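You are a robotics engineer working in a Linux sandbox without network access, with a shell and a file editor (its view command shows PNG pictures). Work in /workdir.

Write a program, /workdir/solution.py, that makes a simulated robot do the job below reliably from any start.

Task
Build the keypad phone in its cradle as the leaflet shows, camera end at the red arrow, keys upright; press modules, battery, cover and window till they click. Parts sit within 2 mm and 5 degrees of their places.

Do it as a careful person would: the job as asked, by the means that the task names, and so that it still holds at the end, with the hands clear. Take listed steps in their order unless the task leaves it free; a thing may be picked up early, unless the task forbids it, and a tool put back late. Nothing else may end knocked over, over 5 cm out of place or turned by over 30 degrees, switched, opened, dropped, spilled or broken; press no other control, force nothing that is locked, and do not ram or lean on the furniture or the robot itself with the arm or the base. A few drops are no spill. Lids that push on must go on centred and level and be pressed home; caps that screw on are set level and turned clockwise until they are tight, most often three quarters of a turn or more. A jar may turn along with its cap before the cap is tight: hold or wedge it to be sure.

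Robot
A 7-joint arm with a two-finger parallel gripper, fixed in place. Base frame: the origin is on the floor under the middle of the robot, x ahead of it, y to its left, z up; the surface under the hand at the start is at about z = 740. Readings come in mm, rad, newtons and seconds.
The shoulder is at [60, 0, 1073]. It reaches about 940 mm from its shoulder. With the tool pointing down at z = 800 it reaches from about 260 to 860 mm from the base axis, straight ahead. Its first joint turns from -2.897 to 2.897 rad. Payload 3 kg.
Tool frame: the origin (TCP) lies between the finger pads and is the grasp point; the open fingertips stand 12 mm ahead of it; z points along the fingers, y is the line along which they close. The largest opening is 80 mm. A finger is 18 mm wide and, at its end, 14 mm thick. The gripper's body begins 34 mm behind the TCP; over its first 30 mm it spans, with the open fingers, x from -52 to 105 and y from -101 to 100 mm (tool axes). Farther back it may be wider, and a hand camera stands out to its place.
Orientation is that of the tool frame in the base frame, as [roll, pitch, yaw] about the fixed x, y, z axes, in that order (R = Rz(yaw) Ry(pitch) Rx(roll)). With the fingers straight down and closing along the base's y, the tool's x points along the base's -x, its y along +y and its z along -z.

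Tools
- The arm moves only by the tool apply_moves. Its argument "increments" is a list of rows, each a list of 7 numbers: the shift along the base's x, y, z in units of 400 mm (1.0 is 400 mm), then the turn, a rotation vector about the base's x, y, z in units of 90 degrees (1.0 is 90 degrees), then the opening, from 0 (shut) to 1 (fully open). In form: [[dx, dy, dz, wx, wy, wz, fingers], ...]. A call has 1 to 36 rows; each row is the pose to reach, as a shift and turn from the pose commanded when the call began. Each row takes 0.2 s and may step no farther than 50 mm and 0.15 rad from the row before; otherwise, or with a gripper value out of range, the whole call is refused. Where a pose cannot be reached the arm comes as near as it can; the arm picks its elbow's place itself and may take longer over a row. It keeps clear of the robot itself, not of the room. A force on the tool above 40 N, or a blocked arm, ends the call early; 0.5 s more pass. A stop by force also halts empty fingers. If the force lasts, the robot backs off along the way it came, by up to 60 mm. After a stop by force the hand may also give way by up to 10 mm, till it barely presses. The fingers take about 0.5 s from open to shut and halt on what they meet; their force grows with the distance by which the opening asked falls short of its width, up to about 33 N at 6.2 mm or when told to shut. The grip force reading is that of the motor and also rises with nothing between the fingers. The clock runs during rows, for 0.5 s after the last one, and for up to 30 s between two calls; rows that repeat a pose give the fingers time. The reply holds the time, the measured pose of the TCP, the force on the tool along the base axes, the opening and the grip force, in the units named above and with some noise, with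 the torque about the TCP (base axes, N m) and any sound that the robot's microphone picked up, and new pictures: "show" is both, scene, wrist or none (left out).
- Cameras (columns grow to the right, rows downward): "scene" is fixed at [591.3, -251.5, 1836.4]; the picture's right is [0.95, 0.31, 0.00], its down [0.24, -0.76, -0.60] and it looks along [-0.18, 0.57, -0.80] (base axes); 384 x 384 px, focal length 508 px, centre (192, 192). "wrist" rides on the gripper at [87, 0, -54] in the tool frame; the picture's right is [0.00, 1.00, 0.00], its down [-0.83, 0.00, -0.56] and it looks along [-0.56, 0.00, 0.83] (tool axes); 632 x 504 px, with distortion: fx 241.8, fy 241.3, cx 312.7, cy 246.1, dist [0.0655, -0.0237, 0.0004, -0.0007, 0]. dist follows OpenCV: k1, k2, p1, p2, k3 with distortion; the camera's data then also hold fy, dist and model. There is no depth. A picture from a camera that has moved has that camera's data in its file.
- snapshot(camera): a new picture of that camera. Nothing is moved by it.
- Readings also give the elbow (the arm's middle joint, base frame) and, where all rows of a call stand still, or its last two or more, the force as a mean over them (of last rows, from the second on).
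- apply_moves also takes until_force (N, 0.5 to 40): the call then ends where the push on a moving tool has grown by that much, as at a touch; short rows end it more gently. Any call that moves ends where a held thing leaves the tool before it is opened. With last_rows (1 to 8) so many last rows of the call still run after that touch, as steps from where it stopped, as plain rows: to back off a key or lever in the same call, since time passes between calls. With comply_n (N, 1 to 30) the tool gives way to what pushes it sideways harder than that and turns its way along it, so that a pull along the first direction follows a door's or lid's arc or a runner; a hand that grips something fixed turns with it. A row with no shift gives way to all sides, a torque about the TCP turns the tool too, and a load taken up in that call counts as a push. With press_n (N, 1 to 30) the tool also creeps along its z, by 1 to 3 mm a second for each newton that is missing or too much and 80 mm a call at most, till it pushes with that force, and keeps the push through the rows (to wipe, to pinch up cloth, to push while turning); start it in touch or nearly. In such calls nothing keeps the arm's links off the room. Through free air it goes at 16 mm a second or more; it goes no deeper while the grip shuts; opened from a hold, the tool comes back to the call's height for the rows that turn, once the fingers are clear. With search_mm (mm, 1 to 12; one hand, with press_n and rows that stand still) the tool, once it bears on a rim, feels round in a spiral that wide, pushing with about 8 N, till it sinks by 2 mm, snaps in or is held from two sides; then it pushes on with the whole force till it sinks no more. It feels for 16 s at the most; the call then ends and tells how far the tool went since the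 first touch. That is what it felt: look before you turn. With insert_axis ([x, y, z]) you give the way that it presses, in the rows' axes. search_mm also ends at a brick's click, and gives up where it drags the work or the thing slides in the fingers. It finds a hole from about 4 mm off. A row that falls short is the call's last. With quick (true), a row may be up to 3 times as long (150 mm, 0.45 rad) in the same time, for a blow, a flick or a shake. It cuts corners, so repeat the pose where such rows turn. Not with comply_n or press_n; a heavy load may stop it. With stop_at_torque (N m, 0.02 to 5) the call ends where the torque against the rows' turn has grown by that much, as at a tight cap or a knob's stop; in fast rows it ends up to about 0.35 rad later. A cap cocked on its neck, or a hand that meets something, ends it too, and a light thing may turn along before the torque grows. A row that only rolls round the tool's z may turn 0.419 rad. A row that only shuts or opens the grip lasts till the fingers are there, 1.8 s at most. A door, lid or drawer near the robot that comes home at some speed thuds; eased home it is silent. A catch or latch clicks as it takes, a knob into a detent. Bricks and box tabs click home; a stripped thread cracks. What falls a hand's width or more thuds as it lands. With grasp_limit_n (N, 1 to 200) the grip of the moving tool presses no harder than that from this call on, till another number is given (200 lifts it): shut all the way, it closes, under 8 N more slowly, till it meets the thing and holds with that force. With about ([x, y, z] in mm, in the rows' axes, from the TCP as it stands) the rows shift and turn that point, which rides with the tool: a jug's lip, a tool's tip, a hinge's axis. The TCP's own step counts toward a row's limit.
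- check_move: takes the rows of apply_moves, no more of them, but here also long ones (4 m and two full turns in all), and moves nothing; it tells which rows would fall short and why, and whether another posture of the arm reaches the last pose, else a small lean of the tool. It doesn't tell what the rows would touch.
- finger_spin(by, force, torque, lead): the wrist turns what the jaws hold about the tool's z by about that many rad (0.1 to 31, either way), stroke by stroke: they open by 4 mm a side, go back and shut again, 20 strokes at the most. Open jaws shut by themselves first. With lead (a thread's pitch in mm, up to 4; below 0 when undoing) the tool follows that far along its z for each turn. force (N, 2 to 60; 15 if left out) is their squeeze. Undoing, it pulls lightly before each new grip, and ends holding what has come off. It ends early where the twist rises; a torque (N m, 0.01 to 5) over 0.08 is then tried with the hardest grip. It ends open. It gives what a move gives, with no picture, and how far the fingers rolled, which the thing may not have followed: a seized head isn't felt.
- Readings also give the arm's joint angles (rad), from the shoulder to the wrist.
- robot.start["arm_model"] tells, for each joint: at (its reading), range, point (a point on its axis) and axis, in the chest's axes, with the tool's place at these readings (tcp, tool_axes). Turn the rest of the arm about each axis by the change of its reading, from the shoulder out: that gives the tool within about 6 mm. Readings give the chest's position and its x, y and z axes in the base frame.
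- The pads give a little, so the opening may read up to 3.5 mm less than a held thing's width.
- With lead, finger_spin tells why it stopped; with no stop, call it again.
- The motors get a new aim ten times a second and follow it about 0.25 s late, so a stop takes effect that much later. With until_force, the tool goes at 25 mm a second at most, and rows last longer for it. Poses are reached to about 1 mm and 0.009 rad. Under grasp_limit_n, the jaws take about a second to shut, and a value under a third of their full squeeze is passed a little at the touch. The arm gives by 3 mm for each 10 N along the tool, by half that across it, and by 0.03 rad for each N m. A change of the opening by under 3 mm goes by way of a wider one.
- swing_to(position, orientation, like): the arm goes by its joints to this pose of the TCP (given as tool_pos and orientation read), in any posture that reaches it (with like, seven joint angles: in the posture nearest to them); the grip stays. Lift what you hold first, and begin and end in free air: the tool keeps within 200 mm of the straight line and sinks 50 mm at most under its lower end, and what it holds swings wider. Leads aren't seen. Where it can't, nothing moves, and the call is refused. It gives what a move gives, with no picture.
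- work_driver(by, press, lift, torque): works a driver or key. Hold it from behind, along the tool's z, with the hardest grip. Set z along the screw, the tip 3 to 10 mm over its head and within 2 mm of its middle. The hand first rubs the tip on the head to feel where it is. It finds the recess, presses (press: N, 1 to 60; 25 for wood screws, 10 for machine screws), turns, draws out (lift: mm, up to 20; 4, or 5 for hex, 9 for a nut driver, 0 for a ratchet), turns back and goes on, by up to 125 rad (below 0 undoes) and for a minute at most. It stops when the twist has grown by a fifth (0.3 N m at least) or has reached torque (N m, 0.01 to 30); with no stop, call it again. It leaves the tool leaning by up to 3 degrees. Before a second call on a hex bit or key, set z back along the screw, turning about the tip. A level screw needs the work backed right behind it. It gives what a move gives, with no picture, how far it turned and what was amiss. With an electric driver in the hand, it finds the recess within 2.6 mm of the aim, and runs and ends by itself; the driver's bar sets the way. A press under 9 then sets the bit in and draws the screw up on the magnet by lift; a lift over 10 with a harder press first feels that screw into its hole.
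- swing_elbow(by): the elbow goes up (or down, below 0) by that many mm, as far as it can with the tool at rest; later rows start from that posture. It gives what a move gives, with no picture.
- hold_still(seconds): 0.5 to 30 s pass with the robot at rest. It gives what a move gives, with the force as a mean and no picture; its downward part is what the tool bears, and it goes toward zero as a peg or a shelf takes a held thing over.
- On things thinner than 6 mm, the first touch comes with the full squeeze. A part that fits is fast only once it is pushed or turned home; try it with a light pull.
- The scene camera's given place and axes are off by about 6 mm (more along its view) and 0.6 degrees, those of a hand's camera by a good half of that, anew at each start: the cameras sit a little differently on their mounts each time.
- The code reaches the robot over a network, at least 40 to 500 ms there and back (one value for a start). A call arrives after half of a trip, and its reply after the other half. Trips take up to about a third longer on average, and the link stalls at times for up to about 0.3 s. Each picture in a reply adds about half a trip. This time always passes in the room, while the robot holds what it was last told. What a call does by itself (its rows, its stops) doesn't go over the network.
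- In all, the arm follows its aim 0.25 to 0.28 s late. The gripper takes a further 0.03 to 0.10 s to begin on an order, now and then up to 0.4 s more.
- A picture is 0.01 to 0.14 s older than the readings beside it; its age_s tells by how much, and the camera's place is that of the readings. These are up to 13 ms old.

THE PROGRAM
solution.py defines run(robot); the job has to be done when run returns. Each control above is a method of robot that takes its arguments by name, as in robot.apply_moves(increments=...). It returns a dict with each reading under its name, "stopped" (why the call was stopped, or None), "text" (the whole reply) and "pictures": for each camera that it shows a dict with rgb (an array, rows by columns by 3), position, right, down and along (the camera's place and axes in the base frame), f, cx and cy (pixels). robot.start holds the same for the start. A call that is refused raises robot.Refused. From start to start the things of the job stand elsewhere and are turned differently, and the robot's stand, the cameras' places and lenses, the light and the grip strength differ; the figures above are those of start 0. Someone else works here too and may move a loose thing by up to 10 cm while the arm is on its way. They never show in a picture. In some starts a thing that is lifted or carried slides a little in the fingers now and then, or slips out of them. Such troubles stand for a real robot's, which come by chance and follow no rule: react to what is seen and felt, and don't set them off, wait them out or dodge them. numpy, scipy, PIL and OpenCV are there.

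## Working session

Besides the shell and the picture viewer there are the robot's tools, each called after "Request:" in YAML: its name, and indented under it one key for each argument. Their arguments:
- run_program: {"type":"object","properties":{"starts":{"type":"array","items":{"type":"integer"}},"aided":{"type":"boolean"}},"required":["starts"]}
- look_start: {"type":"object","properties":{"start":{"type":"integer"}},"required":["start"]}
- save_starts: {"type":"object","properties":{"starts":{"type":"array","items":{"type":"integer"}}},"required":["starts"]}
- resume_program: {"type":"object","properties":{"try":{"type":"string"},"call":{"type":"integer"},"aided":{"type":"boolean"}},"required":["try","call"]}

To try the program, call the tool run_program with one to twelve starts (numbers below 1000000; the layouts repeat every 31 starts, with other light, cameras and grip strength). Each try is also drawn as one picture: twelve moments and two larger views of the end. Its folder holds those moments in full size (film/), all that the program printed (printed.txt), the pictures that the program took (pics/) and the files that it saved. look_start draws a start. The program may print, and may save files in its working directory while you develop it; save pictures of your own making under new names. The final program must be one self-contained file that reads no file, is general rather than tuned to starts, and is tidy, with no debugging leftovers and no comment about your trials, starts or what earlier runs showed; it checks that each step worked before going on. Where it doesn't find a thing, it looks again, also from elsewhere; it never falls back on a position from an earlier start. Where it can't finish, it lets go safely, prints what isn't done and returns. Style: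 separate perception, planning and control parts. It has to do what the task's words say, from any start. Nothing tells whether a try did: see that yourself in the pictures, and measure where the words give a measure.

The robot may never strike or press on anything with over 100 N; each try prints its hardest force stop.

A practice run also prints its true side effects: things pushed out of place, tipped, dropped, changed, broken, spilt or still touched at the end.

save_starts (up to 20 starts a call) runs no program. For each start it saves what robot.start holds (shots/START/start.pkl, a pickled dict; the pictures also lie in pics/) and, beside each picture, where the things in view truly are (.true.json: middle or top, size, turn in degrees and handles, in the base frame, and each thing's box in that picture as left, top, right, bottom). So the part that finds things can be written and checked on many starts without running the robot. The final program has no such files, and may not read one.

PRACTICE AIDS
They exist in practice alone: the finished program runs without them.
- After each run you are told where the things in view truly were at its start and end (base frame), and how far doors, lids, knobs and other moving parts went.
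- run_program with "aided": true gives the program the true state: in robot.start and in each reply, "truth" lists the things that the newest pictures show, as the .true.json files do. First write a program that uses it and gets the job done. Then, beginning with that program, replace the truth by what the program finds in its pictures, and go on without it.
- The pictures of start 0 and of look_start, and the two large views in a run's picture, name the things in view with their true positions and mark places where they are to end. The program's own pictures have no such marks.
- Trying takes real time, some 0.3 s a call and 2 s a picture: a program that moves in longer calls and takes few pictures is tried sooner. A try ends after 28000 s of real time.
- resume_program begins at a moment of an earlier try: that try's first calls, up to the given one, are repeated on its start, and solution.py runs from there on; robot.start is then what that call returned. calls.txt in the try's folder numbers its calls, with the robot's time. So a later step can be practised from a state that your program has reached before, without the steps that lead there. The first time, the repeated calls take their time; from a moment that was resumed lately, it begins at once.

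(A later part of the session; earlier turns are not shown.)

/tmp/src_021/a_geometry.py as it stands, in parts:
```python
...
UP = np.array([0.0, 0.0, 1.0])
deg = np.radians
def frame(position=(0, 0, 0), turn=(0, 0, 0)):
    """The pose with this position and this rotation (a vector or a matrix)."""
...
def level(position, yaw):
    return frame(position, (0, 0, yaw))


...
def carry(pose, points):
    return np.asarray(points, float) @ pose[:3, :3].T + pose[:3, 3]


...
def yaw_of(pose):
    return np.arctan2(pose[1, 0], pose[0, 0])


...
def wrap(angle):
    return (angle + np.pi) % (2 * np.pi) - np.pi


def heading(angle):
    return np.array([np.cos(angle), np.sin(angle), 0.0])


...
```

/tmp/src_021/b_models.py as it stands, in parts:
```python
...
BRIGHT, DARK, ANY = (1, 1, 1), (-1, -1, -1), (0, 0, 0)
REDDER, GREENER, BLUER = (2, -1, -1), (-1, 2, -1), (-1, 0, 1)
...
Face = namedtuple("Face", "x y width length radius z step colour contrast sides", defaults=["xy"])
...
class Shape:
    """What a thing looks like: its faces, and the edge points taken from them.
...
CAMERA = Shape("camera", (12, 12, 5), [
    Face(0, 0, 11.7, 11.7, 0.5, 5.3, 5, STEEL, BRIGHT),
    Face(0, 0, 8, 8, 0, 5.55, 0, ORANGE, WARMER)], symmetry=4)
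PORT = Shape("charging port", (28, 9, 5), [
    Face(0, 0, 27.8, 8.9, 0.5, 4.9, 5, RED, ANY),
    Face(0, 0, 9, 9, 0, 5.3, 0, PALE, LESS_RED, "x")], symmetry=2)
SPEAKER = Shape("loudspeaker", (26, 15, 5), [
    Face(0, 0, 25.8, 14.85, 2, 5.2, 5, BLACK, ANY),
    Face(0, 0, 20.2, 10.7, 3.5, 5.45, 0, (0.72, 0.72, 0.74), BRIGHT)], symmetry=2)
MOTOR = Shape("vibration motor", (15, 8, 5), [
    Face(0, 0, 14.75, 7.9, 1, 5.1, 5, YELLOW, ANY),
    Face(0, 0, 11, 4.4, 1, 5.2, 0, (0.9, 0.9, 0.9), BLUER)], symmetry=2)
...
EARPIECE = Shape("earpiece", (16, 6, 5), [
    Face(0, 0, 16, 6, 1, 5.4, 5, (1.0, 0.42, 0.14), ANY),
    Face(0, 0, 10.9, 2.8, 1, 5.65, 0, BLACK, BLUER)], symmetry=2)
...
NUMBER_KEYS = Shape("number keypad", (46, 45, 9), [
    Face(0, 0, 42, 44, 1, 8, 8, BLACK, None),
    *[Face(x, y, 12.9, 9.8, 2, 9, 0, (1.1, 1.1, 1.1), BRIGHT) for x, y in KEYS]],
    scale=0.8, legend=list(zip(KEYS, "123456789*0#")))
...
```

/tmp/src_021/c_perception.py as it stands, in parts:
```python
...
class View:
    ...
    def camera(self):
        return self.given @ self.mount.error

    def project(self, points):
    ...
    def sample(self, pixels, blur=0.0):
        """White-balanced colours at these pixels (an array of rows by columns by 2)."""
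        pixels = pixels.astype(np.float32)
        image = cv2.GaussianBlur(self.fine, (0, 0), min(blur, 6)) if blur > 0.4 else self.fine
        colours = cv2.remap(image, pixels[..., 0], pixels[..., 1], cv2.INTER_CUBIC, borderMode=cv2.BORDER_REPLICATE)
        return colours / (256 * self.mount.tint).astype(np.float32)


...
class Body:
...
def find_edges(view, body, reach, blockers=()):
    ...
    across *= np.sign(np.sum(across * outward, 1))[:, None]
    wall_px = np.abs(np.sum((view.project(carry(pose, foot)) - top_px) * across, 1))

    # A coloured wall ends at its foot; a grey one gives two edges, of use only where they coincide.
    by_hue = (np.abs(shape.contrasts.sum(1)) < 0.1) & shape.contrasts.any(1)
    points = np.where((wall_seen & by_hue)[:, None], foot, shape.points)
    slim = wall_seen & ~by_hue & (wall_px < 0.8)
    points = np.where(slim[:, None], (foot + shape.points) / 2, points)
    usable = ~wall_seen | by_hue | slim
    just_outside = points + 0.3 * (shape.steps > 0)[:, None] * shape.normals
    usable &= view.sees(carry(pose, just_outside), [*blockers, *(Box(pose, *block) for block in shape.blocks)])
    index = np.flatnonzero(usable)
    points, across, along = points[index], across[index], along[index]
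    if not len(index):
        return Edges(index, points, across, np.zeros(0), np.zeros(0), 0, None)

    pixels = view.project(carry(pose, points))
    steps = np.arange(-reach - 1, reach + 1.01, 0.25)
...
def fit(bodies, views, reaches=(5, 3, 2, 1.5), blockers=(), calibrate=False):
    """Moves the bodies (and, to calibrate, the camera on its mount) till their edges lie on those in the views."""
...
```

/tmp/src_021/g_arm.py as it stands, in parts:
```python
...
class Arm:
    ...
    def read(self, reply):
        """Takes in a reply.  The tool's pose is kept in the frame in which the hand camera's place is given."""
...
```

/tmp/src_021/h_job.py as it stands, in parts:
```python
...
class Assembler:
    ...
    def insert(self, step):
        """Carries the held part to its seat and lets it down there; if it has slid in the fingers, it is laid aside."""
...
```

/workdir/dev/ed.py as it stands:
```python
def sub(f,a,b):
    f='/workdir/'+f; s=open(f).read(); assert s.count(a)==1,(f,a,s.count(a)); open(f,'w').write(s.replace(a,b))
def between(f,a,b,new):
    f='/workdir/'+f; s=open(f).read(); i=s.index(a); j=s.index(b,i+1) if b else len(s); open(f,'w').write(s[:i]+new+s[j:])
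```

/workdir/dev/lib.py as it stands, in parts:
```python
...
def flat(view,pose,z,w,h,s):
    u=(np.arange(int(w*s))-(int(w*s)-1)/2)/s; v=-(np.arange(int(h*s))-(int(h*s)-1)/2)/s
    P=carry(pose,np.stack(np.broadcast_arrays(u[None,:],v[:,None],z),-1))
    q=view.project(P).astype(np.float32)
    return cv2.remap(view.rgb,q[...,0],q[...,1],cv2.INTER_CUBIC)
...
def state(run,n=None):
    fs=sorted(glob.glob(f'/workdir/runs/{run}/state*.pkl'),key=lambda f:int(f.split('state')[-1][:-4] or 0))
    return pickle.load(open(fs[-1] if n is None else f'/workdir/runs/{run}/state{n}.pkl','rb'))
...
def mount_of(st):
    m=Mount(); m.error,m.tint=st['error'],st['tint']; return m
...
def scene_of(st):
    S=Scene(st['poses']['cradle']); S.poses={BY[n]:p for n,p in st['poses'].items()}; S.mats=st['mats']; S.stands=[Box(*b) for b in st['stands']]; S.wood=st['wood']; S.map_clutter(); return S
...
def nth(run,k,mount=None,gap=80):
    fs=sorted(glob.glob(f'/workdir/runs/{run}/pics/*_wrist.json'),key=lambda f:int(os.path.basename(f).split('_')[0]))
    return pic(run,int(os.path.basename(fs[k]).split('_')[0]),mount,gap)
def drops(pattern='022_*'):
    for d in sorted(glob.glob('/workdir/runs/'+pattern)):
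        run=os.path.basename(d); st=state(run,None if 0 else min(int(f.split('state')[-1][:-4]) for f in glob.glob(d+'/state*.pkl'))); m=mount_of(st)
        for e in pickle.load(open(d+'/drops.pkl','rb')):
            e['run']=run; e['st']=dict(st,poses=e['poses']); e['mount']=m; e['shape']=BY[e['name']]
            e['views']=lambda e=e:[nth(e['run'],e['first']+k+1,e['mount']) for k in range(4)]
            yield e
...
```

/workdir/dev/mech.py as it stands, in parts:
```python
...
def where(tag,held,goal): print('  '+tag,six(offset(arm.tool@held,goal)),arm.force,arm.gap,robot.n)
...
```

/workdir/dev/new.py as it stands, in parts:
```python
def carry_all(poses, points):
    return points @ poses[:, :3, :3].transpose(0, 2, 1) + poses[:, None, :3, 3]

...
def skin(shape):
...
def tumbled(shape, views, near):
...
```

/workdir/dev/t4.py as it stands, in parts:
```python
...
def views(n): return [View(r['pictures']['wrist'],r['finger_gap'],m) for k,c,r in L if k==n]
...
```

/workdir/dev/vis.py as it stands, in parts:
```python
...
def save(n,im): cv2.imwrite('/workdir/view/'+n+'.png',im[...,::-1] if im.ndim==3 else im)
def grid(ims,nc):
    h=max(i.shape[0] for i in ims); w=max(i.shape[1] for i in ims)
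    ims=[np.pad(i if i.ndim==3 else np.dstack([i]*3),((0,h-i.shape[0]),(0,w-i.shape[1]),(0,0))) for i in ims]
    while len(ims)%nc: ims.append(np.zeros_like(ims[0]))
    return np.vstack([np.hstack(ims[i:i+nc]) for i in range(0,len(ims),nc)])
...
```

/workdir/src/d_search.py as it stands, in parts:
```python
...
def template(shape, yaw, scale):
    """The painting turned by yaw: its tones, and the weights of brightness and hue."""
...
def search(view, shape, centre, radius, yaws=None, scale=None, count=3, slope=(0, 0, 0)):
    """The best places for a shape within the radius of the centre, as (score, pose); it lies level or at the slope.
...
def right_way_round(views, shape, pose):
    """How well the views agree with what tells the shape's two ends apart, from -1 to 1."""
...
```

```bash
cd /workdir/dev; export OMP_NUM_THREADS=1 OPENBLAS_NUM_THREADS=1; cat >> new.py <<'E'

TELL={CAMERA:(1,0,-1),PORT:(1,-1,0),EARPIECE:(1,-1,0),MOTOR:(0,1,-1),SPEAKER:(-1,-1,-1)}
def vividness(view, shape, pixels):
    return np.log(np.maximum(view.sample(pixels), 0) + 0.07 * view.white) @ np.float32(TELL[shape])

def evidence(views, shape, near):
    points, normals, marked = skin(shape)
    signs = np.where(marked, 1, -0.1) if shape is CAMERA else np.where(marked, -1, 1)
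    maps = []
    for view in views:
        density = view.focal[0] / np.linalg.norm(near - view.camera[:3, 3])
        half = int((max(shape.size) / 2 + 16) * density)
        corner = view.project(near) - half
        spots = np.moveaxis(np.mgrid[:2 * half, :2 * half][::-1], 0, -1)
        vivid = vividness(view, shape, spots + corner)
        inner = np.linalg.norm(spots - half, axis=-1) < half - 8 * density
        peak, ground = np.sort(vivid[inner])[-int(25 * density ** 2)], np.percentile(vivid[~inner], 75)
        span = max(peak - ground, 0.1)
        maps.append((corner, np.float32(np.clip(3 * (vivid - ground - 0.45 * span) / span, -1, 1))))
    def score(poses):
        total = area = 0
        for view, (corner, gain) in zip(views, maps):
            ray = view.camera[:3, 3] - near
            facing = np.maximum((ray / np.linalg.norm(ray)) @ poses[:, :3, :3] @ normals.T, 0)
            pixels = (view.project(carry_all(poses, points)) - corner).astype(np.float32)
            total = total + (facing * cv2.remap(gain, pixels, None, cv2.INTER_LINEAR, borderValue=-1)) @ signs
        return total / len(views) / shape.size[0] / shape.size[1]
    score.maps=maps
    return score
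E
cat > t37.py <<'E'
from lib import *
exec(open('new.py').read())
import time
nb=0; ims=[]
for i,e in enumerate(drops()):
    sh=e['shape']; t=e['truth']
    if max(sh.size)>30 or i%2!=int(sys.argv[1]): continue
    S=scene_of(e['st']); vs=e['views'](); t0=time.time()
    c=np.r_[e['path'][max(e['k']-1,0)][:2,3],S.table+10]
    B=[(s,carry(p,UP*2.5)) for s,p in search(vs[0],sh,c,70,count=5)]; rank=[i for i,(s,p) in enumerate(B) if np.linalg.norm(p[:2]-t['centre'][:2])<10][:1]
    if not rank: print(e['run'][-2:],sh.name[-7:],'t%d'%t['tilt'],'no blob',B[0][0],np.linalg.norm(c[:2]-t['centre'][:2])); continue
    R=tumbled(sh,vs,B[rank[0]][1]); v,p=R[0]
    mid=carry(p,(0,0,sh.size[2]/2)); tl=np.degrees(np.arccos(p[2,2])); dy=np.degrees(wrap((yaw_of(p)-deg(t['yaw']))*sh.symmetry)/sh.symmetry)
    bad=np.linalg.norm(mid-t['centre'])>2.5 or abs(tl-t['tilt'])>15 or (abs(dy)>7 and t['tilt']<60); nb+=bad
    if bad or rank[0] or t['tilt']>10: print(e['run'][-2:],sh.name[-7:],'t%d'%t['tilt'],rank,'%.2f'%B[rank[0]][0],'v%.2f %.2f'%(v,R[1][0]),(mid-t['centre']).round(1),'dyaw %.0f tilt %.0f %.1fs'%(dy,tl,time.time()-t0),'BAD'*int(bad))
print(nb)
E
(python t37.py 0 > /tmp/a.txt & python t37.py 1 > /tmp/b.txt; wait) 2>&1 | cut -c1-200; cat /tmp/a.txt /tmp/b.txt | sort -k2,3
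```

```text
4
6
33 arpiece t0 [0] 0.92 v0.90 0.89 [ 0.6 -0.  -0.1] dyaw 1 tilt 109 2.8s BAD
35 arpiece t0 [0] 0.81 v0.54 0.53 [-1.1 -0.3  2. ] dyaw -0 tilt 120 2.7s BAD
37 arpiece t0 no blob 0.5418863296508789 3.181322781718966
42 arpiece t0 [0] 0.90 v0.90 0.89 [-0.5  0.1  0.2] dyaw 0 tilt 107 2.8s BAD
44 arpiece t0 [0] 0.81 v0.65 0.65 [1.5 0.8 1.6] dyaw -0 tilt 119 2.7s BAD
39 arpiece t13 [0] 0.63 v1.05 1.04 [ 0.3 -0.5  1.2] dyaw -1 tilt 123 2.6s BAD
31 arpiece t180 [0] 0.76 v1.02 1.02 [1.5 0.4 0.4] dyaw -0 tilt 178 2.5s 
48 arpiece t90 [0] 0.72 v0.88 0.87 [-0.5  0.7 -0.2] dyaw -0 tilt 175 2.6s BAD
46 camera t0 [1] 0.58 v0.35 0.34 [ 0.3 -1.3  1.5] dyaw -2 tilt 9 2.1s 
35 camera t15 [0] 0.79 v0.38 0.38 [-1.2 -0.1  0.6] dyaw 2 tilt 7 2.5s 
50 camera t90 no blob 0.7076170444488525 8.37638782532536
39 n motor t53 [0] 0.58 v0.43 0.39 [-0.2  0.   0.4] dyaw 5 tilt 55 2.8s 
46 n motor t0 [0] 0.52 v0.74 0.72 [ 0.2 -0.3  2. ] dyaw 2 tilt 22 2.4s BAD
33 ng port t170 [0] 0.60 v1.02 1.02 [1.2 0.5 0.3] dyaw -0 tilt 163 2.4s 
35 ng port t90 [0] 0.57 v0.33 0.33 [-3.4  0.6  1. ] dyaw 1 tilt 33 2.5s BAD
37 ng port t90 [0] 0.68 v0.45 0.43 [ 1.   0.5 -0.8] dyaw 0 tilt 81 2.7s 
42 ng port t43 [0] 0.69 v0.61 0.60 [-0.7 -0.   0.5] dyaw -1 tilt 45 2.5s 
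42 speaker t0 [0] 0.26 v0.47 0.47 [-2.6  7.3 -9.9] dyaw 4 tilt 32 2.7s BAD
44 speaker t0 no blob 0.2676126956939697 213.85608174655408
46 speaker t5 [0] 0.32 v0.35 0.35 [-2.8  4.1 -1.6] dyaw 5 tilt 22 2.4s BAD
```

```bash
cd /workdir; export OMP_NUM_THREADS=1 OPENBLAS_NUM_THREADS=1; python - <<'E'
import sys; sys.path.insert(0,'dev')
from ed import *
sub('src/c_perception.py',"    usable = ~wall_seen | by_hue | slim\n","    usable = (~wall_seen | by_hue | slim) & (eye[2] > 0.3 * np.linalg.norm(eye))\n")
E
cat > dev/new.py <<'E'
def carry_all(poses, points):
    return points @ poses[:, :3, :3].transpose(0, 2, 1) + poses[:, None, :3, 3]

SLOPES = [deg(t) * heading(a) for t, n in ((28, 6), (52, 10)) for a in np.arange(n) * 2 * np.pi / n]
def edginess(views, shape, near, width):
    pick = np.random.default_rng(0).permutation(len(shape.points))[:200]
    points, normals, contrasts = shape.points[pick], shape.normals[pick], shape.contrasts[pick].astype(np.float32)
    pairs, signed = np.vstack([points - width * normals, points + width * normals]), contrasts.any(1)
    rays = [view.camera[:3, 3] - near for view in views]
    pictures = [cv2.GaussianBlur(view.rgb / view.mount.tint.astype(np.float32), (0, 0),
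                0.7 * width * view.focal[0] / np.linalg.norm(ray)) for view, ray in zip(views, rays)]
    def score(poses):
        total = 0
        for view, ray, picture in zip(views, rays, pictures):
            pixels = view.project(carry_all(poses, pairs)).astype(np.float32)
            inner, outer = np.split(cv2.remap(picture, pixels, None, cv2.INTER_LINEAR, borderMode=cv2.BORDER_REPLICATE), 2, 1)
            fall = (inner - outer) / ((inner + outer).mean(-1, keepdims=True) / 2 + 40)
            response = np.where(signed, np.sum(fall * contrasts, -1), np.linalg.norm(fall, axis=-1))
            total = total + (np.tanh(response / 0.3) @ np.where(signed, 1, 0.4)) * (poses[:, :3, 2] @ ray > 0)
        return total / len(views) / len(points)
    return score

def climb(score, pose, pivot, spread, rounds=6, brood=100):
    chance, centre = np.random.default_rng(0), carry(pose, pivot)
    mean, shape = np.zeros(6), np.diag(np.square(spread))
    for _ in range(rounds):
        steps = chance.multivariate_normal(mean, shape, brood, method='cholesky'); steps[0] = mean
        poses = np.tile(pose, (brood, 1, 1))
        poses[:, :3, :3] = Rotation.from_rotvec(steps[:, 3:]).as_matrix() @ pose[:3, :3]
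        poses[:, :3, 3] = centre + steps[:, :3] - poses[:, :3, :3] @ pivot
        values = score(poses)
        elite = steps[np.argsort(-values)[:brood // 8]]
        shape = 0.2 * shape + 0.8 * (elite - mean).T @ (elite - mean) / len(elite)
        mean = elite.mean(0)
    return values.max(), poses[values.argmax()]

def guesses(view, shape, centre, radius):
    leaning = [found for slope in SLOPES if np.linalg.norm(slope) * shape.size[0] < 45 for found in search(
        view, shape, centre + 0.3 * np.linalg.norm(slope) * shape.size[0] * UP, radius, count=1, slope=slope)]
    return search(view, shape, centre, radius, count=3) + sorted(leaning, key=lambda found: -found[0])[:4]

def pinpoint(shape, poses, views):
    near, pivot, spread = poses[0][:3, 3], shape.face_z * UP, np.array([2, 2, 7, 0.2, 0.2, 0.1])
    rough, fine = (edginess(views, shape, near, width) for width in (min(2, shape.size[1] / 5), 0.8))
    poses = sorted((climb(rough, pose, pivot, spread) for pose in poses), key=lambda found: -found[0])[:4]
    bodies = [Body(shape, climb(fine, pose, pivot, spread / 2.5)[1], (5, 5, 5, 0.3, 0.3, 0.3)) for _, pose in poses]
    return max((fit([body], views, (3, 2, 1.5, 1.5))[0] for body in bodies), key=lambda body: body.match)

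HUE={CAMERA:ANY,PORT:REDDER,EARPIECE:REDDER,MOTOR:(1,1,-2),SPEAKER:DARK}
def tumbled(shape, poses, views):
    width, length, height = shape.size
    options = []
    for size, rolls in (((width, height, length), (np.pi / 2, -np.pi / 2)), ((width, length, height), (np.pi,))):
        plain = Shape(shape.name, size, [Face(0, 0, *size[:2], 0.5, size[2], size[2], shape.faces[0].colour, HUE[shape])], 2)
        starts=[p for _,p in search(views[0], plain, poses[0][:3,3]+UP*(height-size[2]), 10, count=2)]
        box = pinpoint(plain, starts, views)
        for roll in rolls:
            pose = box.pose @ frame(size[2] / 2 * UP, (roll, 0, 0)) @ frame(-height / 2 * UP)
            body = fit([Body(shape, pose, (0.5, 0.5, 0.5, 0.1, 0.05, 0.05))], views, (2, 1.5))[0]
            body.box=box.match
            options.append(body)
    return options
E
cat > dev/t37.py <<'E'
from lib import *
exec(open('new.py').read())
import time
nb=0; ims=[]
for i,e in enumerate(drops()):
    sh=e['shape']; t=e['truth']
    if max(sh.size)>30 or i%2!=int(sys.argv[1]): continue
    S=scene_of(e['st']); vs=e['views'](); t0=time.time()
    c=np.r_[t['centre'][:2],S.table+10]
    P=[p for s,p in guesses(vs[2],sh,c,15)]
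    b=pinpoint(sh,P,vs)
    def d(p):
        mid=carry(p,(0,0,sh.size[2]/2)); tl=np.degrees(np.arccos(p[2,2])); dy=np.degrees(wrap((yaw_of(p)-deg(t['yaw']))*sh.symmetry)/sh.symmetry)
        return np.linalg.norm(mid-t['centre']),dy,tl
    er,dy,tl=d(b.pose); bad=er>2.5 or abs(tl-t['tilt'])>12 or (abs(dy)>7 and t['tilt']<60); nb+=bad
    if bad or b.match<.75 or t['tilt']>10: print(e['run'][-2:],sh.name[-7:],'t%d'%t['tilt'],'m%.2f e%.1f y%.0f t%.0f'%(b.match,er,dy,tl),'BAD'*int(bad),*['| %.2f %.2f e%.1f y%.0f t%.0f'%(o.box,o.match,*d(o.pose)) for o in tumbled(sh,P,vs)])
E
cd dev; (python t37.py 0 > /tmp/a.txt & python t37.py 1 > /tmp/b.txt; wait) 2>&1 | cut -c1-200; cat /tmp/a.txt /tmp/b.txt | sort -k2,3
```

```text
39 arpiece t13 m0.88 e0.7 y-0 t14  | 0.46 0.00 e5.9 y-2 t131 | 0.46 0.22 e5.9 y-2 t51 | 0.79 0.00 e1.3 y-2 t166
31 arpiece t180 m0.46 e5.9 y1 t18 BAD | 0.88 0.00 e1.6 y-0 t84 | 0.88 0.60 e1.7 y-0 t91 | 0.97 0.00 e1.6 y0 t179
48 arpiece t90 m0.55 e8.5 y0 t63 BAD | 0.86 0.00 e1.2 y-0 t93 | 0.86 0.00 e1.2 y-0 t87 | 0.78 0.00 e0.8 y-0 t178
35 camera t15 m1.00 e1.4 y1 t13  | 0.40 0.00 e5.0 y-44 t93 | 0.40 0.00 e5.0 y-44 t87 | 0.84 0.00 e13.4 y27 t167
50 camera t90 m0.42 e2.5 y6 t29 BAD | 0.56 0.00 e11.9 y32 t128 | 0.56 0.10 e11.9 y32 t52 | 0.75 0.00 e2.6 y-0 t117
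39 n motor t53 m0.98 e0.8 y0 t52  | 0.33 0.00 e8.6 y-81 t110 | 0.33 0.41 e8.5 y-81 t66 | 0.38 0.00 e5.9 y-89 t169
33 ng port t170 m0.64 e1.7 y0 t49 BAD | 0.75 0.69 e4.0 y-0 t46 | 0.75 0.00 e4.1 y-0 t130 | 0.78 0.00 e1.4 y1 t167
35 ng port t90 m0.74 e4.7 y-0 t11 BAD | 0.56 0.00 e1.5 y0 t91 | 0.56 0.78 e1.3 y1 t89 | 0.46 0.00 e8.6 y11 t111
37 ng port t90 m0.73 e2.0 y1 t78  | 0.79 0.00 e0.7 y0 t86 | 0.79 0.73 e0.7 y-1 t94 | 0.61 0.00 e1.1 y0 t93
42 ng port t43 m0.86 e1.0 y0 t43  | 0.38 0.00 e1.4 y-1 t87 | 0.38 0.63 e1.5 y-2 t94 | 0.66 0.00 e1.2 y0 t136
```

```bash
cd /workdir; for s in 21 29; do grep -m1 identify runs/021_start$s/log.txt | cut -c1-250; awk '/do main board/{f=1} f' runs/021_start$s/log.txt | sed -n '3,13p' | cut -c1-170; done; export OMP_NUM_THREADS=1 OPENBLAS_NUM_THREADS=1; cat > dev/t39.py <<'E'
from lib import *
import re
out=[];ms={}
for d in sorted(glob.glob('/workdir/runs/02[01]_*')):
    run=os.path.basename(d); m=mount_of(state(run))
    for l in open(d+'/log.txt'):
        r=re.match(r'\d+/(\d+) recognise (.*?) \(.*-> \((\S+) (\S+) (\S+) y(\S+) t(\S+)\) m(\S+) T\[(\S+), (\S+)\] y(\S+)',l)
        if not r: continue
        k,name,x,y,z,yaw,t,mm,tx,ty,tyaw=r.groups()
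        ok=np.hypot(float(x)-float(tx),float(y)-float(ty))<3
        ms.setdefault((name,ok),[]).append(float(mm))
        if name=='number keypad' and ok:
            out.append(right_way_round([nth(run,int(k),m)],NUMBER_KEYS,level([float(x),float(y),float(z)],deg(float(yaw))))*np.cos(deg(float(yaw)-float(tyaw))))
print(np.array(out))
for k,v in sorted(ms.items()): print(k,np.sort(v)[:5] if k[1] else np.sort(v)[-5:])
E
cd dev; python t39.py
```

```text
12/8 identify keypad 0.94   shell 0.91  peaker 0.90  camera 0.88  attery 0.85   board 0.85  g port 0.84  window 0.83   cover 0.80  keypad 0.77  isplay 0.71   motor 0.67  rpiece 0.62 
207/57 recognise earpiece (165.1 593.0 753.0 y-41.7 t0.0) -> (160.3 593.6 753.7 y-45.0 t0.0) m0.60 T[584.0, 302.0] y-56.0 t0 z[754.0, 759.0]
207/57 choose_grip at(0 0 3.0) yaw-0 lean0 room3.0 True
208/58 grasp False (160.3 593.6 753.7 y-45.0 t0.0) gap11.7
209/59 recognise earpiece (160.3 593.6 753.7 y-45.0 t0.0) -> (159.8 593.3 753.7 y-38.1 t0.0) m0.64 T[584.0, 302.0] y-56.0 t0 z[754.0, 759.0]
209/59 choose_grip at(0 0 3.0) yaw-0 lean0 room3.0 True
215/61 grasp False (155.2 591.4 753.7 y-33.5 t0.0) gap2.0
216/62 recognise earpiece (155.2 591.4 753.7 y-33.5 t0.0) -> None T[584.0, 302.0] y-56.0 t0 z[754.0, 759.0]
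223/69 identify rpiece 0.79 (584.0 302.3 754.5 y-56.2 t0.1)
224/70 recognise earpiece (584.0 302.3 754.5 y-56.2 t0.1) -> (584.1 302.8 752.8 y-56.3 t0.8) m1.00 T[584.0, 302.0] y-56.0 t0 z[754.0, 759.0]
224/70 choose_grip at(0 0 3.0) yaw-0 lean0 room3.0 True
229/72 grasp True (583.7 303.1 753.3 y-54.8 t5.2) gap4.9 m0.58 [-0.37 -0.04 -0.10 | 4.9 1.5 -0.1] free m0.62 [0.40 -0.01 -0.01 | -0.3 -1.1 -4.2]
12/8 identify keypad 0.93   shell 0.91  peaker 0.91  g port 0.90  attery 0.84  window 0.82   board 0.78  camera 0.76  isplay 0.75   cover 0.72   motor 0.71  keypad 0.71  rpiece 0.60 
248/63 recognise earpiece (95.2 622.1 753.5 y-46.2 t0.0) -> None T[531.0, 295.0] y-47.0 t0 z[754.0, 759.0]
255/70 identify rpiece 0.72 (530.7 295.1 751.1 y-45.1 t0.1)
256/71 recognise earpiece (530.7 295.1 751.1 y-45.1 t0.1) -> (533.4 297.4 745.0 y-46.7 t0.0) m0.86 T[531.0, 295.0] y-47.0 t0 z[754.0, 759.0]
256/71 choose_grip at(0 0 3.0) yaw-0 lean0 room3.0 True
257/72 grasp False (533.4 297.4 745.0 y-46.7 t0.0) gap11.9
258/73 recognise earpiece (533.4 297.4 745.0 y-46.7 t0.0) -> (533.7 296.9 745.0 y-45.6 t0.0) m0.86 T[531.0, 295.0] y-47.0 t0 z[754.0, 759.0]
258/73 choose_grip at(0 0 3.0) yaw-0 lean0 room3.0 True
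259/74 grasp False (533.7 296.9 745.0 y-45.6 t0.0) gap12.0
260/75 recognise earpiece (533.7 296.9 745.0 y-45.6 t0.0) -> (531.2 295.6 753.0 y-45.3 t1.4) m1.00 T[531.0, 295.0] y-47.0 t0 z[754.0, 759.0]
260/75 choose_grip at(0 -0 0.7) yaw-90 lean0 room3.0 False
267/77 grasp True (531.2 295.5 753.9 y-46.3 t0.6) gap15.0 m1.00 [-0.11 0.23 -0.19 | -1.9 -2.0 -0.4] free m1.00 [-0.01 -0.06 -0.00 | 1.4 0.5 -2.1]
[ 0.18  0.22  0.27  0.5   0.67  0.37  0.16  0.22  0.01  0.39 -0.05  0.59 -0.05  0.28  0.44  0.23  0.21  0.01  0.44  0.14]
('back shell', np.True_) [0.89 0.89 0.91 0.92 0.95]
('battery', np.True_) [0.84 0.86 0.86 0.92 0.92]
('call keypad', np.True_) [0.97 0.98 0.98 1.   1.  ]
('camera', np.True_) [0.7  0.77 0.79 0.79 0.8 ]
('charging port', np.True_) [0.86 0.86 0.86 0.9  0.92]
('display', np.True_) [0.86 0.89 0.89 0.89 0.92]
('earpiece', np.False_) [0.6  0.64 0.81 0.86 0.86]
('earpiece', np.True_) [0.52 0.52 0.52 0.52 0.62]
('front cover', np.False_) [0.61 0.66 0.66 0.68 0.84]
('front cover', np.True_) [0.7  0.9  0.9  0.92 0.93]
('loudspeaker', np.True_) [0.91 0.92 0.94 0.94 0.95]
('main board', np.True_) [0.62 0.63 0.73 0.76 0.79]
('number keypad', np.False_) [0.86 0.86 0.86 0.87 0.89]
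('number keypad', np.True_) [0.96 0.99 0.99 0.99 0.99]
('screen window', np.True_) [0.92 0.98 0.99 1.   1.  ]
('vibration motor', np.True_) [0.94 0.94 0.94 0.94 0.94]
```

```bash
cd /workdir/dev; export OMP_NUM_THREADS=1 OPENBLAS_NUM_THREADS=1; cat > t39.py <<'E'
from lib import *
import re
items=[]
for d in sorted(glob.glob('/workdir/runs/02[012]_*')):
    run=os.path.basename(d); m=mount_of(state(run))
    for l in open(d+'/log.txt'):
        r=re.match(r'\d+/(\d+) recognise (.*?) \(.*-> \((\S+) (\S+) (\S+) y(\S+) t(\S+)\) m(\S+) T\[(\S+), (\S+)\] y(\S+)',l)
        if not r: continue
        k,name,x,y,z,yaw,t,mm,tx,ty,tyaw=r.groups()
        if name=='number keypad' and np.hypot(float(x)-float(tx),float(y)-float(ty))<3 and float(t)<1:
            yaw=deg(float(yaw)); yaw+=np.pi*(np.cos(yaw-deg(float(tyaw)))<0)
            items.append((nth(run,int(k),m),level([float(x),float(y),float(z)],yaw)))
pickle.dump([(v.__dict__|{'mount':v.mount.__dict__,'blockers':[]},p) for v,p in items],open('/tmp/keys.pkl','wb'))
ims=[flat(v,p,9,48,50,5) for v,p in items]
look,_,_=template(NUMBER_KEYS,0.0,5); T=np.uint8(np.clip(np.exp(look[0])*150,0,255))[::-1]
h,w=T.shape; T=T[h//2-125:h//2+125,w//2-120:w//2+120]
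save('a',grid([np.uint8(np.mean(ims,0)*1.3),T,ims[0],ims[8],ims[10]],5)); print(len(ims))
E
python t39.py
```

```text
34
```

View /workdir/view/a.png

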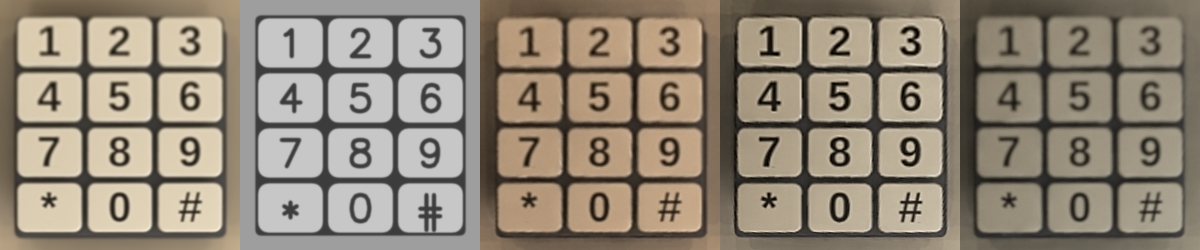

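```bash
cd /workdir && wc -l src/*.py dev/new.py && cat build.sh && cat src/a_geometry.py src/b_models.py
```

```text
  119 src/a_geometry.py
  148 src/b_models.py
  206 src/c_perception.py
  141 src/d_search.py
  209 src/e_scene.py
  221 src/f_plan.py
  137 src/g_arm.py
  332 src/h_job.py
   62 dev/new.py
 1575 total
cd /workdir; cat src/*.py dev/debug.py dev/trace.py > solution.py; cd /tmp && python -c "
import sys; sys.path.insert(0,'/workdir'); sys.dont_write_bytecode=True; import solution"
"""Assembles the keypad phone in its cradle, in the order of the leaflet.

Parts: geometry helpers, shape models, perception, planning, control, and the job itself.
Lengths are in mm, angles in rad; poses are 4 x 4 matrices in the base frame.
"""
from collections import namedtuple
from functools import lru_cache
from itertools import product

import cv2
import numpy as np
from scipy.spatial.transform import Rotation

# ======================================================================================
# Geometry
# ======================================================================================

UP = np.array([0.0, 0.0, 1.0])
deg = np.radians


def frame(position=(0, 0, 0), turn=(0, 0, 0)):
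    """The pose with this position and this rotation (a vector or a matrix)."""
    turn = np.asarray(turn, float)
    pose = np.eye(4)
    pose[:3, :3] = turn if turn.ndim == 2 else cv2.Rodrigues(turn)[0]
    pose[:3, 3] = position
    return pose


def level(position, yaw):
    return frame(position, (0, 0, yaw))


def downward(position, yaw, lean=0.0):
    """A tool pose with the fingers down and the tool's x at this yaw, then leaned about the closing axis."""
    return level(position, yaw) @ frame(turn=(np.pi, 0, 0)) @ frame(turn=(0, lean, 0))


def inverse(pose):
    return frame(-pose[:3, :3].T @ pose[:3, 3], pose[:3, :3].T)


def carry(pose, points):
    return np.asarray(points, float) @ pose[:3, :3].T + pose[:3, 3]


def shifted(pose, by):
    return frame(pose[:3, 3] + by, pose[:3, :3])


def raised(pose, by):
    return shifted(pose, by * UP)


def turn_of(matrix):
    return Rotation.from_matrix(matrix[:3, :3]).as_rotvec()


def offset(pose, reference):
    """Shift and turn of a pose from a reference, in the reference's axes."""
    relative = inverse(reference) @ pose
    return np.r_[relative[:3, 3], turn_of(relative)]


def yaw_of(pose):
    return np.arctan2(pose[1, 0], pose[0, 0])


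def flattened(pose, height):
    return level((*pose[:2, 3], height), yaw_of(pose))


def tilt_of(pose):
    return np.arccos(np.clip(abs(pose[2, 2]), 0, 1))


def wrap(angle):
    return (angle + np.pi) % (2 * np.pi) - np.pi


def heading(angle):
    return np.array([np.cos(angle), np.sin(angle), 0.0])


def bearing(point):
    return np.arctan2(point[1], point[0])


def interpolate(waypoints, step, turn):
    """Poses along the straight lines between the waypoints, at most `step` and `turn` apart, without the first."""
    poses = []
    for here, there in zip(waypoints, waypoints[1:]):
        shift, spin = there[:3, 3] - here[:3, 3], turn_of(there[:3, :3] @ here[:3, :3].T)
        count = max(1, int(np.ceil(max(np.linalg.norm(shift) / step, np.linalg.norm(spin) / turn))))
        poses += [frame(here[:3, 3] + shift * k, frame(turn=spin * k)[:3, :3] @ here[:3, :3])
                  for k in np.arange(1, count + 1) / count]
    return poses


Box = namedtuple("Box", "pose low high")


def box_corners(box):
    return carry(box.pose, [[x, y, z] for x in (box.low[0], box.high[0])
                            for y in (box.low[1], box.high[1]) for z in (box.low[2], box.high[2])])


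def hidden_by(box, eye, points):
    """Which of the points the box hides from the eye."""
    back = inverse(box.pose)
    start = carry(back, eye)
    ray = carry(back, points) - start
    ray = np.where(np.abs(ray) < 1e-9, 1e-9, ray)
    a, b = (np.asarray(box.low) - start) / ray, (np.asarray(box.high) - start) / ray
    enter, leave = np.minimum(a, b).max(-1), np.maximum(a, b).min(-1)
    return (enter < leave) & (enter < 0.998) & (leave > 0)


# ======================================================================================
# Shape models
# ======================================================================================
# A part's frame lies in the middle of its underside, with y towards the phone's camera end.

WHITE, PALE, STEEL = (1.2, 1.2, 1.2), (1.0, 1.0, 1.0), (0.8, 0.8, 0.82)
SHADE, BLACK, CREAM = (0.5, 0.5, 0.5), (0.25, 0.26, 0.28), (1.1, 1.08, 0.95)
RED, GREEN, BLUE = (0.95, 0.2, 0.2), (0.24, 0.49, 0.3), (0.19, 0.26, 0.5)
ORANGE, YELLOW, PINK = (0.92, 0.5, 0.14), (1.05, 0.85, 0.08), (0.8, 0.52, 0.62)

BRIGHT, DARK, ANY = (1, 1, 1), (-1, -1, -1), (0, 0, 0)
REDDER, GREENER, BLUER = (2, -1, -1), (-1, 2, -1), (-1, 0, 1)
WARMER, LESS_RED, LESS_GREEN = (1, 0, -1), (-2, 1, 1), (1, -2, 1)

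# A rounded rectangle seen from above.  z: height of its upper edge; step: how far it stands
# above (+) or lies below (-) what is around it; contrast: how its colour differs from that
# (None: no usable edge); colour: relative to the parts boards' grey (None: see-through);
# sides: which of its sides show as edges.
Face = namedtuple("Face", "x y width length radius z step colour contrast sides", defaults=["xy"])


def outline(face, spacing):
    """Points along the edge of a face, with their outward normals."""
    a, b, r = face.width / 2, face.length / 2, face.radius
    points, normals = [], []
    for nx, ny, half, out in ((1, 0, b, a), (-1, 0, b, a), (0, 1, a, b), (0, -1, a, b)):
        span = half - max(r, 0.7)
        count = int(np.ceil(2 * span / spacing)) if span > 0.2 and "yx"[nx != 0] in face.sides else 0
        for i in range(count):
            along = span * ((2 * i + 1) / count - 1)
            points.append((nx * out + abs(ny) * along, ny * out + abs(nx) * along))
            normals.append((nx, ny))
    arcs = int(r * np.pi / 2 / spacing + 0.5) if r >= 2 else 0
    for i in range(4 * arcs):
        n = heading((i + 0.5) * np.pi / 2 / arcs)[:2]
        points.append(np.sign(n) * (a - r, b - r) + r * n)
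        normals.append(n)
    return np.reshape(points, (-1, 2)) + (face.x, face.y), np.reshape(normals, (-1, 2))


class Shape:
    """What a thing looks like: its faces, and the edge points taken from them.

    blocks: the boxes of which it is made, if one is too rough; surround: the usual brightness around it
    and how much that counts; scale: points to the mm with which to search for it; legend: its print."""

    def __init__(self, name, size, faces, symmetry=1, blocks=(), surround=(0.85, 0.2), scale=None, legend=()):
        self.name, self.size, self.faces = name, np.array(size, float), faces
        self.symmetry, self.blocks, self.surround, self.legend = symmetry, blocks, surround, legend
        self.scale = scale or float(np.clip(22 / np.sqrt(size[0] * size[1]), 0.3, 0.8))
        spacing = float(np.clip(max(size) / 40, 1.0, 2.5))
        rows = []
        for index, face in enumerate(faces):
            if face.contrast is not None:
                for p, n in zip(*outline(face, spacing)):
                    rows.append([*p, face.z, *n, 0, face.step, *face.contrast, index])
        rows = np.array(rows, float)
        self.points, self.normals, self.steps = rows[:, :3], rows[:, 3:6], rows[:, 6]
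        self.contrasts = rows[:, 7:10] / np.maximum(np.linalg.norm(rows[:, 7:10], axis=1), 1e-9)[:, None]
        self.face_of = rows[:, 10].astype(int)
        self.face_z = float(np.median(self.points[:, 2]))

    def box(self, pose, margin=0.0):
        half = self.size[:2] / 2 + margin
        return Box(pose, (*-half, 0.0), (*half, self.size[2]))

    def boxes(self, pose):
        return [Box(pose, *block) for block in self.blocks] or [self.box(pose)]


def block(x, y, width, length, top, bottom=0.0):
    return (x - width / 2, y - length / 2, bottom), (x + width / 2, y + length / 2, top)


def pocket(y, width, length):
    return Face(0, y, width + 0.55, length + 0.55, 0, 4.5, -1.8, (0.2, 0.2, 0.22), WARMER)


CRADLE = Shape("cradle", (84, 164, 18), [
    Face(0, 0, 84, 164, 4, 12, 12, CREAM, BRIGHT),
    Face(0, 73, 8, 6, 2, 12, 0, RED, None),
    Face(0, 55.5, 42, 4, 0, 12, 0, (1.0, 0.65, 0.6), None)],
    blocks=[block(0, 0, 84, 164, 11.9),
            *[piece for x in (-1, 1) for y in (-1, 1)
              for piece in (block(31 * x, 57 * y, 5.2, 22, 18), block(24.3 * x, 65.2 * y, 18.6, 5.6, 18))]],
    surround=(0.5, 1.0))
MAT = Shape("parts board", (220, 300, 5), [Face(0, 0, 220, 300, 8, 5, 5, PALE, BLUER)], symmetry=2)
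SHELL = Shape("back shell", (56, 124, 9.5), [
    Face(0, 0, 55.9, 123.9, 7, 9.5, 8, BLUE, BLUER),
    pocket(49, 12, 12), pocket(29, 26, 15), pocket(11, 15, 8), pocket(-21, 34, 46), pocket(-53, 28, 9)],
    blocks=[block(0, 0, 56, 124, 4.4, 1.5),
            *[piece for side in (-1, 1)
              for piece in (block(27 * side, 0, 2, 124, 9.5, 1.5), block(0, 61 * side, 56, 2, 9.5, 1.5),
                            block(20 * side, 53, 2.4, 2.4, 13), block(20 * side, 53, 5, 5, 7.3),
                            block(23 * side, -55, 5, 5, 7.3))]],
    surround=(0.55, 0.2))
CAMERA = Shape("camera", (12, 12, 5), [
    Face(0, 0, 11.7, 11.7, 0.5, 5.3, 5, STEEL, BRIGHT),
    Face(0, 0, 8, 8, 0, 5.55, 0, ORANGE, WARMER)], symmetry=4)
PORT = Shape("charging port", (28, 9, 5), [
    Face(0, 0, 27.8, 8.9, 0.5, 4.9, 5, RED, ANY),
    Face(0, 0, 9, 9, 0, 5.3, 0, PALE, LESS_RED, "x")], symmetry=2)
SPEAKER = Shape("loudspeaker", (26, 15, 5), [
    Face(0, 0, 25.8, 14.85, 2, 5.2, 5, BLACK, ANY),
    Face(0, 0, 20.2, 10.7, 3.5, 5.45, 0, (0.72, 0.72, 0.74), BRIGHT)], symmetry=2)
MOTOR = Shape("vibration motor", (15, 8, 5), [
    Face(0, 0, 14.75, 7.9, 1, 5.1, 5, YELLOW, ANY),
    Face(0, 0, 11, 4.4, 1, 5.2, 0, (0.9, 0.9, 0.9), BLUER)], symmetry=2)
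BATTERY = Shape("battery", (34, 46, 5), [
    Face(0, 0, 34, 46, 0.5, 5.6, 5, WHITE, ANY),
    Face(0, 20, 34, 6, 0, 5.7, 0, BLACK, DARK),
    *[Face(x, 20.6, 3.3, 4.1, 0, 5.7, 0, (1.1, 0.8, 0.3), WARMER) for x in (-6, 0, 6)],
    Face(0, -14, 23, 7, 0, 5, 0, (0.75, 0.75, 0.75), None)])
BOARD = Shape("main board", (51, 119, 4.2), [
    Face(0, 0, 50.8, 118.6, 4, 2.2, 1.5, GREEN, None),
    Face(0, -25.4, 49.4, 65.6, 1.5, 4.2, 2, WHITE, BRIGHT),
    Face(0, -25.4, 46.6, 62.8, 0, 4.2, -2, GREEN, DARK),
    Face(0, 28.4, 45.2, 39.2, 1, 3.8, 1.6, STEEL, BRIGHT),
    Face(0, 28.4, 42.8, 36.8, 0, 3.8, -1.6, GREEN, DARK),
    *[Face(x, y, 5, 5, 2.5, 2.4, 0, PALE, LESS_GREEN) for x in (-14, 0, 14) for y in (-2, -17, -28, -39, -50)]])
DISPLAY = Shape("display", (42, 36, 6), [
    Face(0, 0, 41.8, 35.8, 0.5, 5.9, 6, PALE, ANY),
    Face(0, 0, 38, 32, 0, 6.15, 0, BLACK, DARK)], symmetry=2)
EARPIECE = Shape("earpiece", (16, 6, 5), [
    Face(0, 0, 16, 6, 1, 5.4, 5, (1.0, 0.42, 0.14), ANY),
    Face(0, 0, 10.9, 2.8, 1, 5.65, 0, BLACK, BLUER)], symmetry=2)
CALL_KEYS = Shape("call keypad", (46, 16, 9), [
    Face(0, 0, 44, 16, 1, 8, 8, BLACK, None),
    Face(-14, 0, 13, 13.8, 2, 8.85, 0, (0.3, 0.75, 0.38), GREENER),
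    Face(0, 0, 13, 13.8, 2, 8.85, 0, (0.9, 0.9, 0.92), BRIGHT),
    Face(14, 0, 13, 13.8, 2, 8.85, 0, RED, REDDER)])
KEYS = [(x, y) for y in (16.5, 5.5, -5.5, -16.5) for x in (-14, 0, 14)]
NUMBER_KEYS = Shape("number keypad", (46, 45, 9), [
    Face(0, 0, 42, 44, 1, 8, 8, BLACK, None),
    *[Face(x, y, 12.9, 9.8, 2, 9, 0, (1.1, 1.1, 1.1), BRIGHT) for x, y in KEYS]],
    scale=0.8, legend=list(zip(KEYS, "123456789*0#")))
COVER = Shape("front cover", (56, 124, 9), [
    Face(0, 0, 56, 124, 7, 8.9, 8.9, (0.9, 0.92, 0.98), ANY),
    Face(0, 28.5, 38.6, 32.8, 0, 8.9, -1.5, SHADE, DARK),
    Face(0, 28.5, 31, 25, 0, 0, 0, None, None),
    Face(0, -25.2, 43.2, 62.5, 0, 8.9, -1.5, SHADE, DARK),
    Face(0, -25.2, 36, 55, 0, 0, 0, None, None),
    Face(0, 53.5, 12, 2.4, 1, 8.9, 0, BLACK, DARK)], surround=(0.72, 0.3), scale=0.4)
WINDOW = Shape("screen window", (44, 38, 2), [
    Face(0, 0, 43.9, 37.9, 1, 2.1, 2, (0.18, 0.19, 0.2), DARK),
    Face(0, 0, 38.1, 32.2, 0, 2.2, 0, None, BRIGHT)], symmetry=2, surround=(0.8, 0.7))
```

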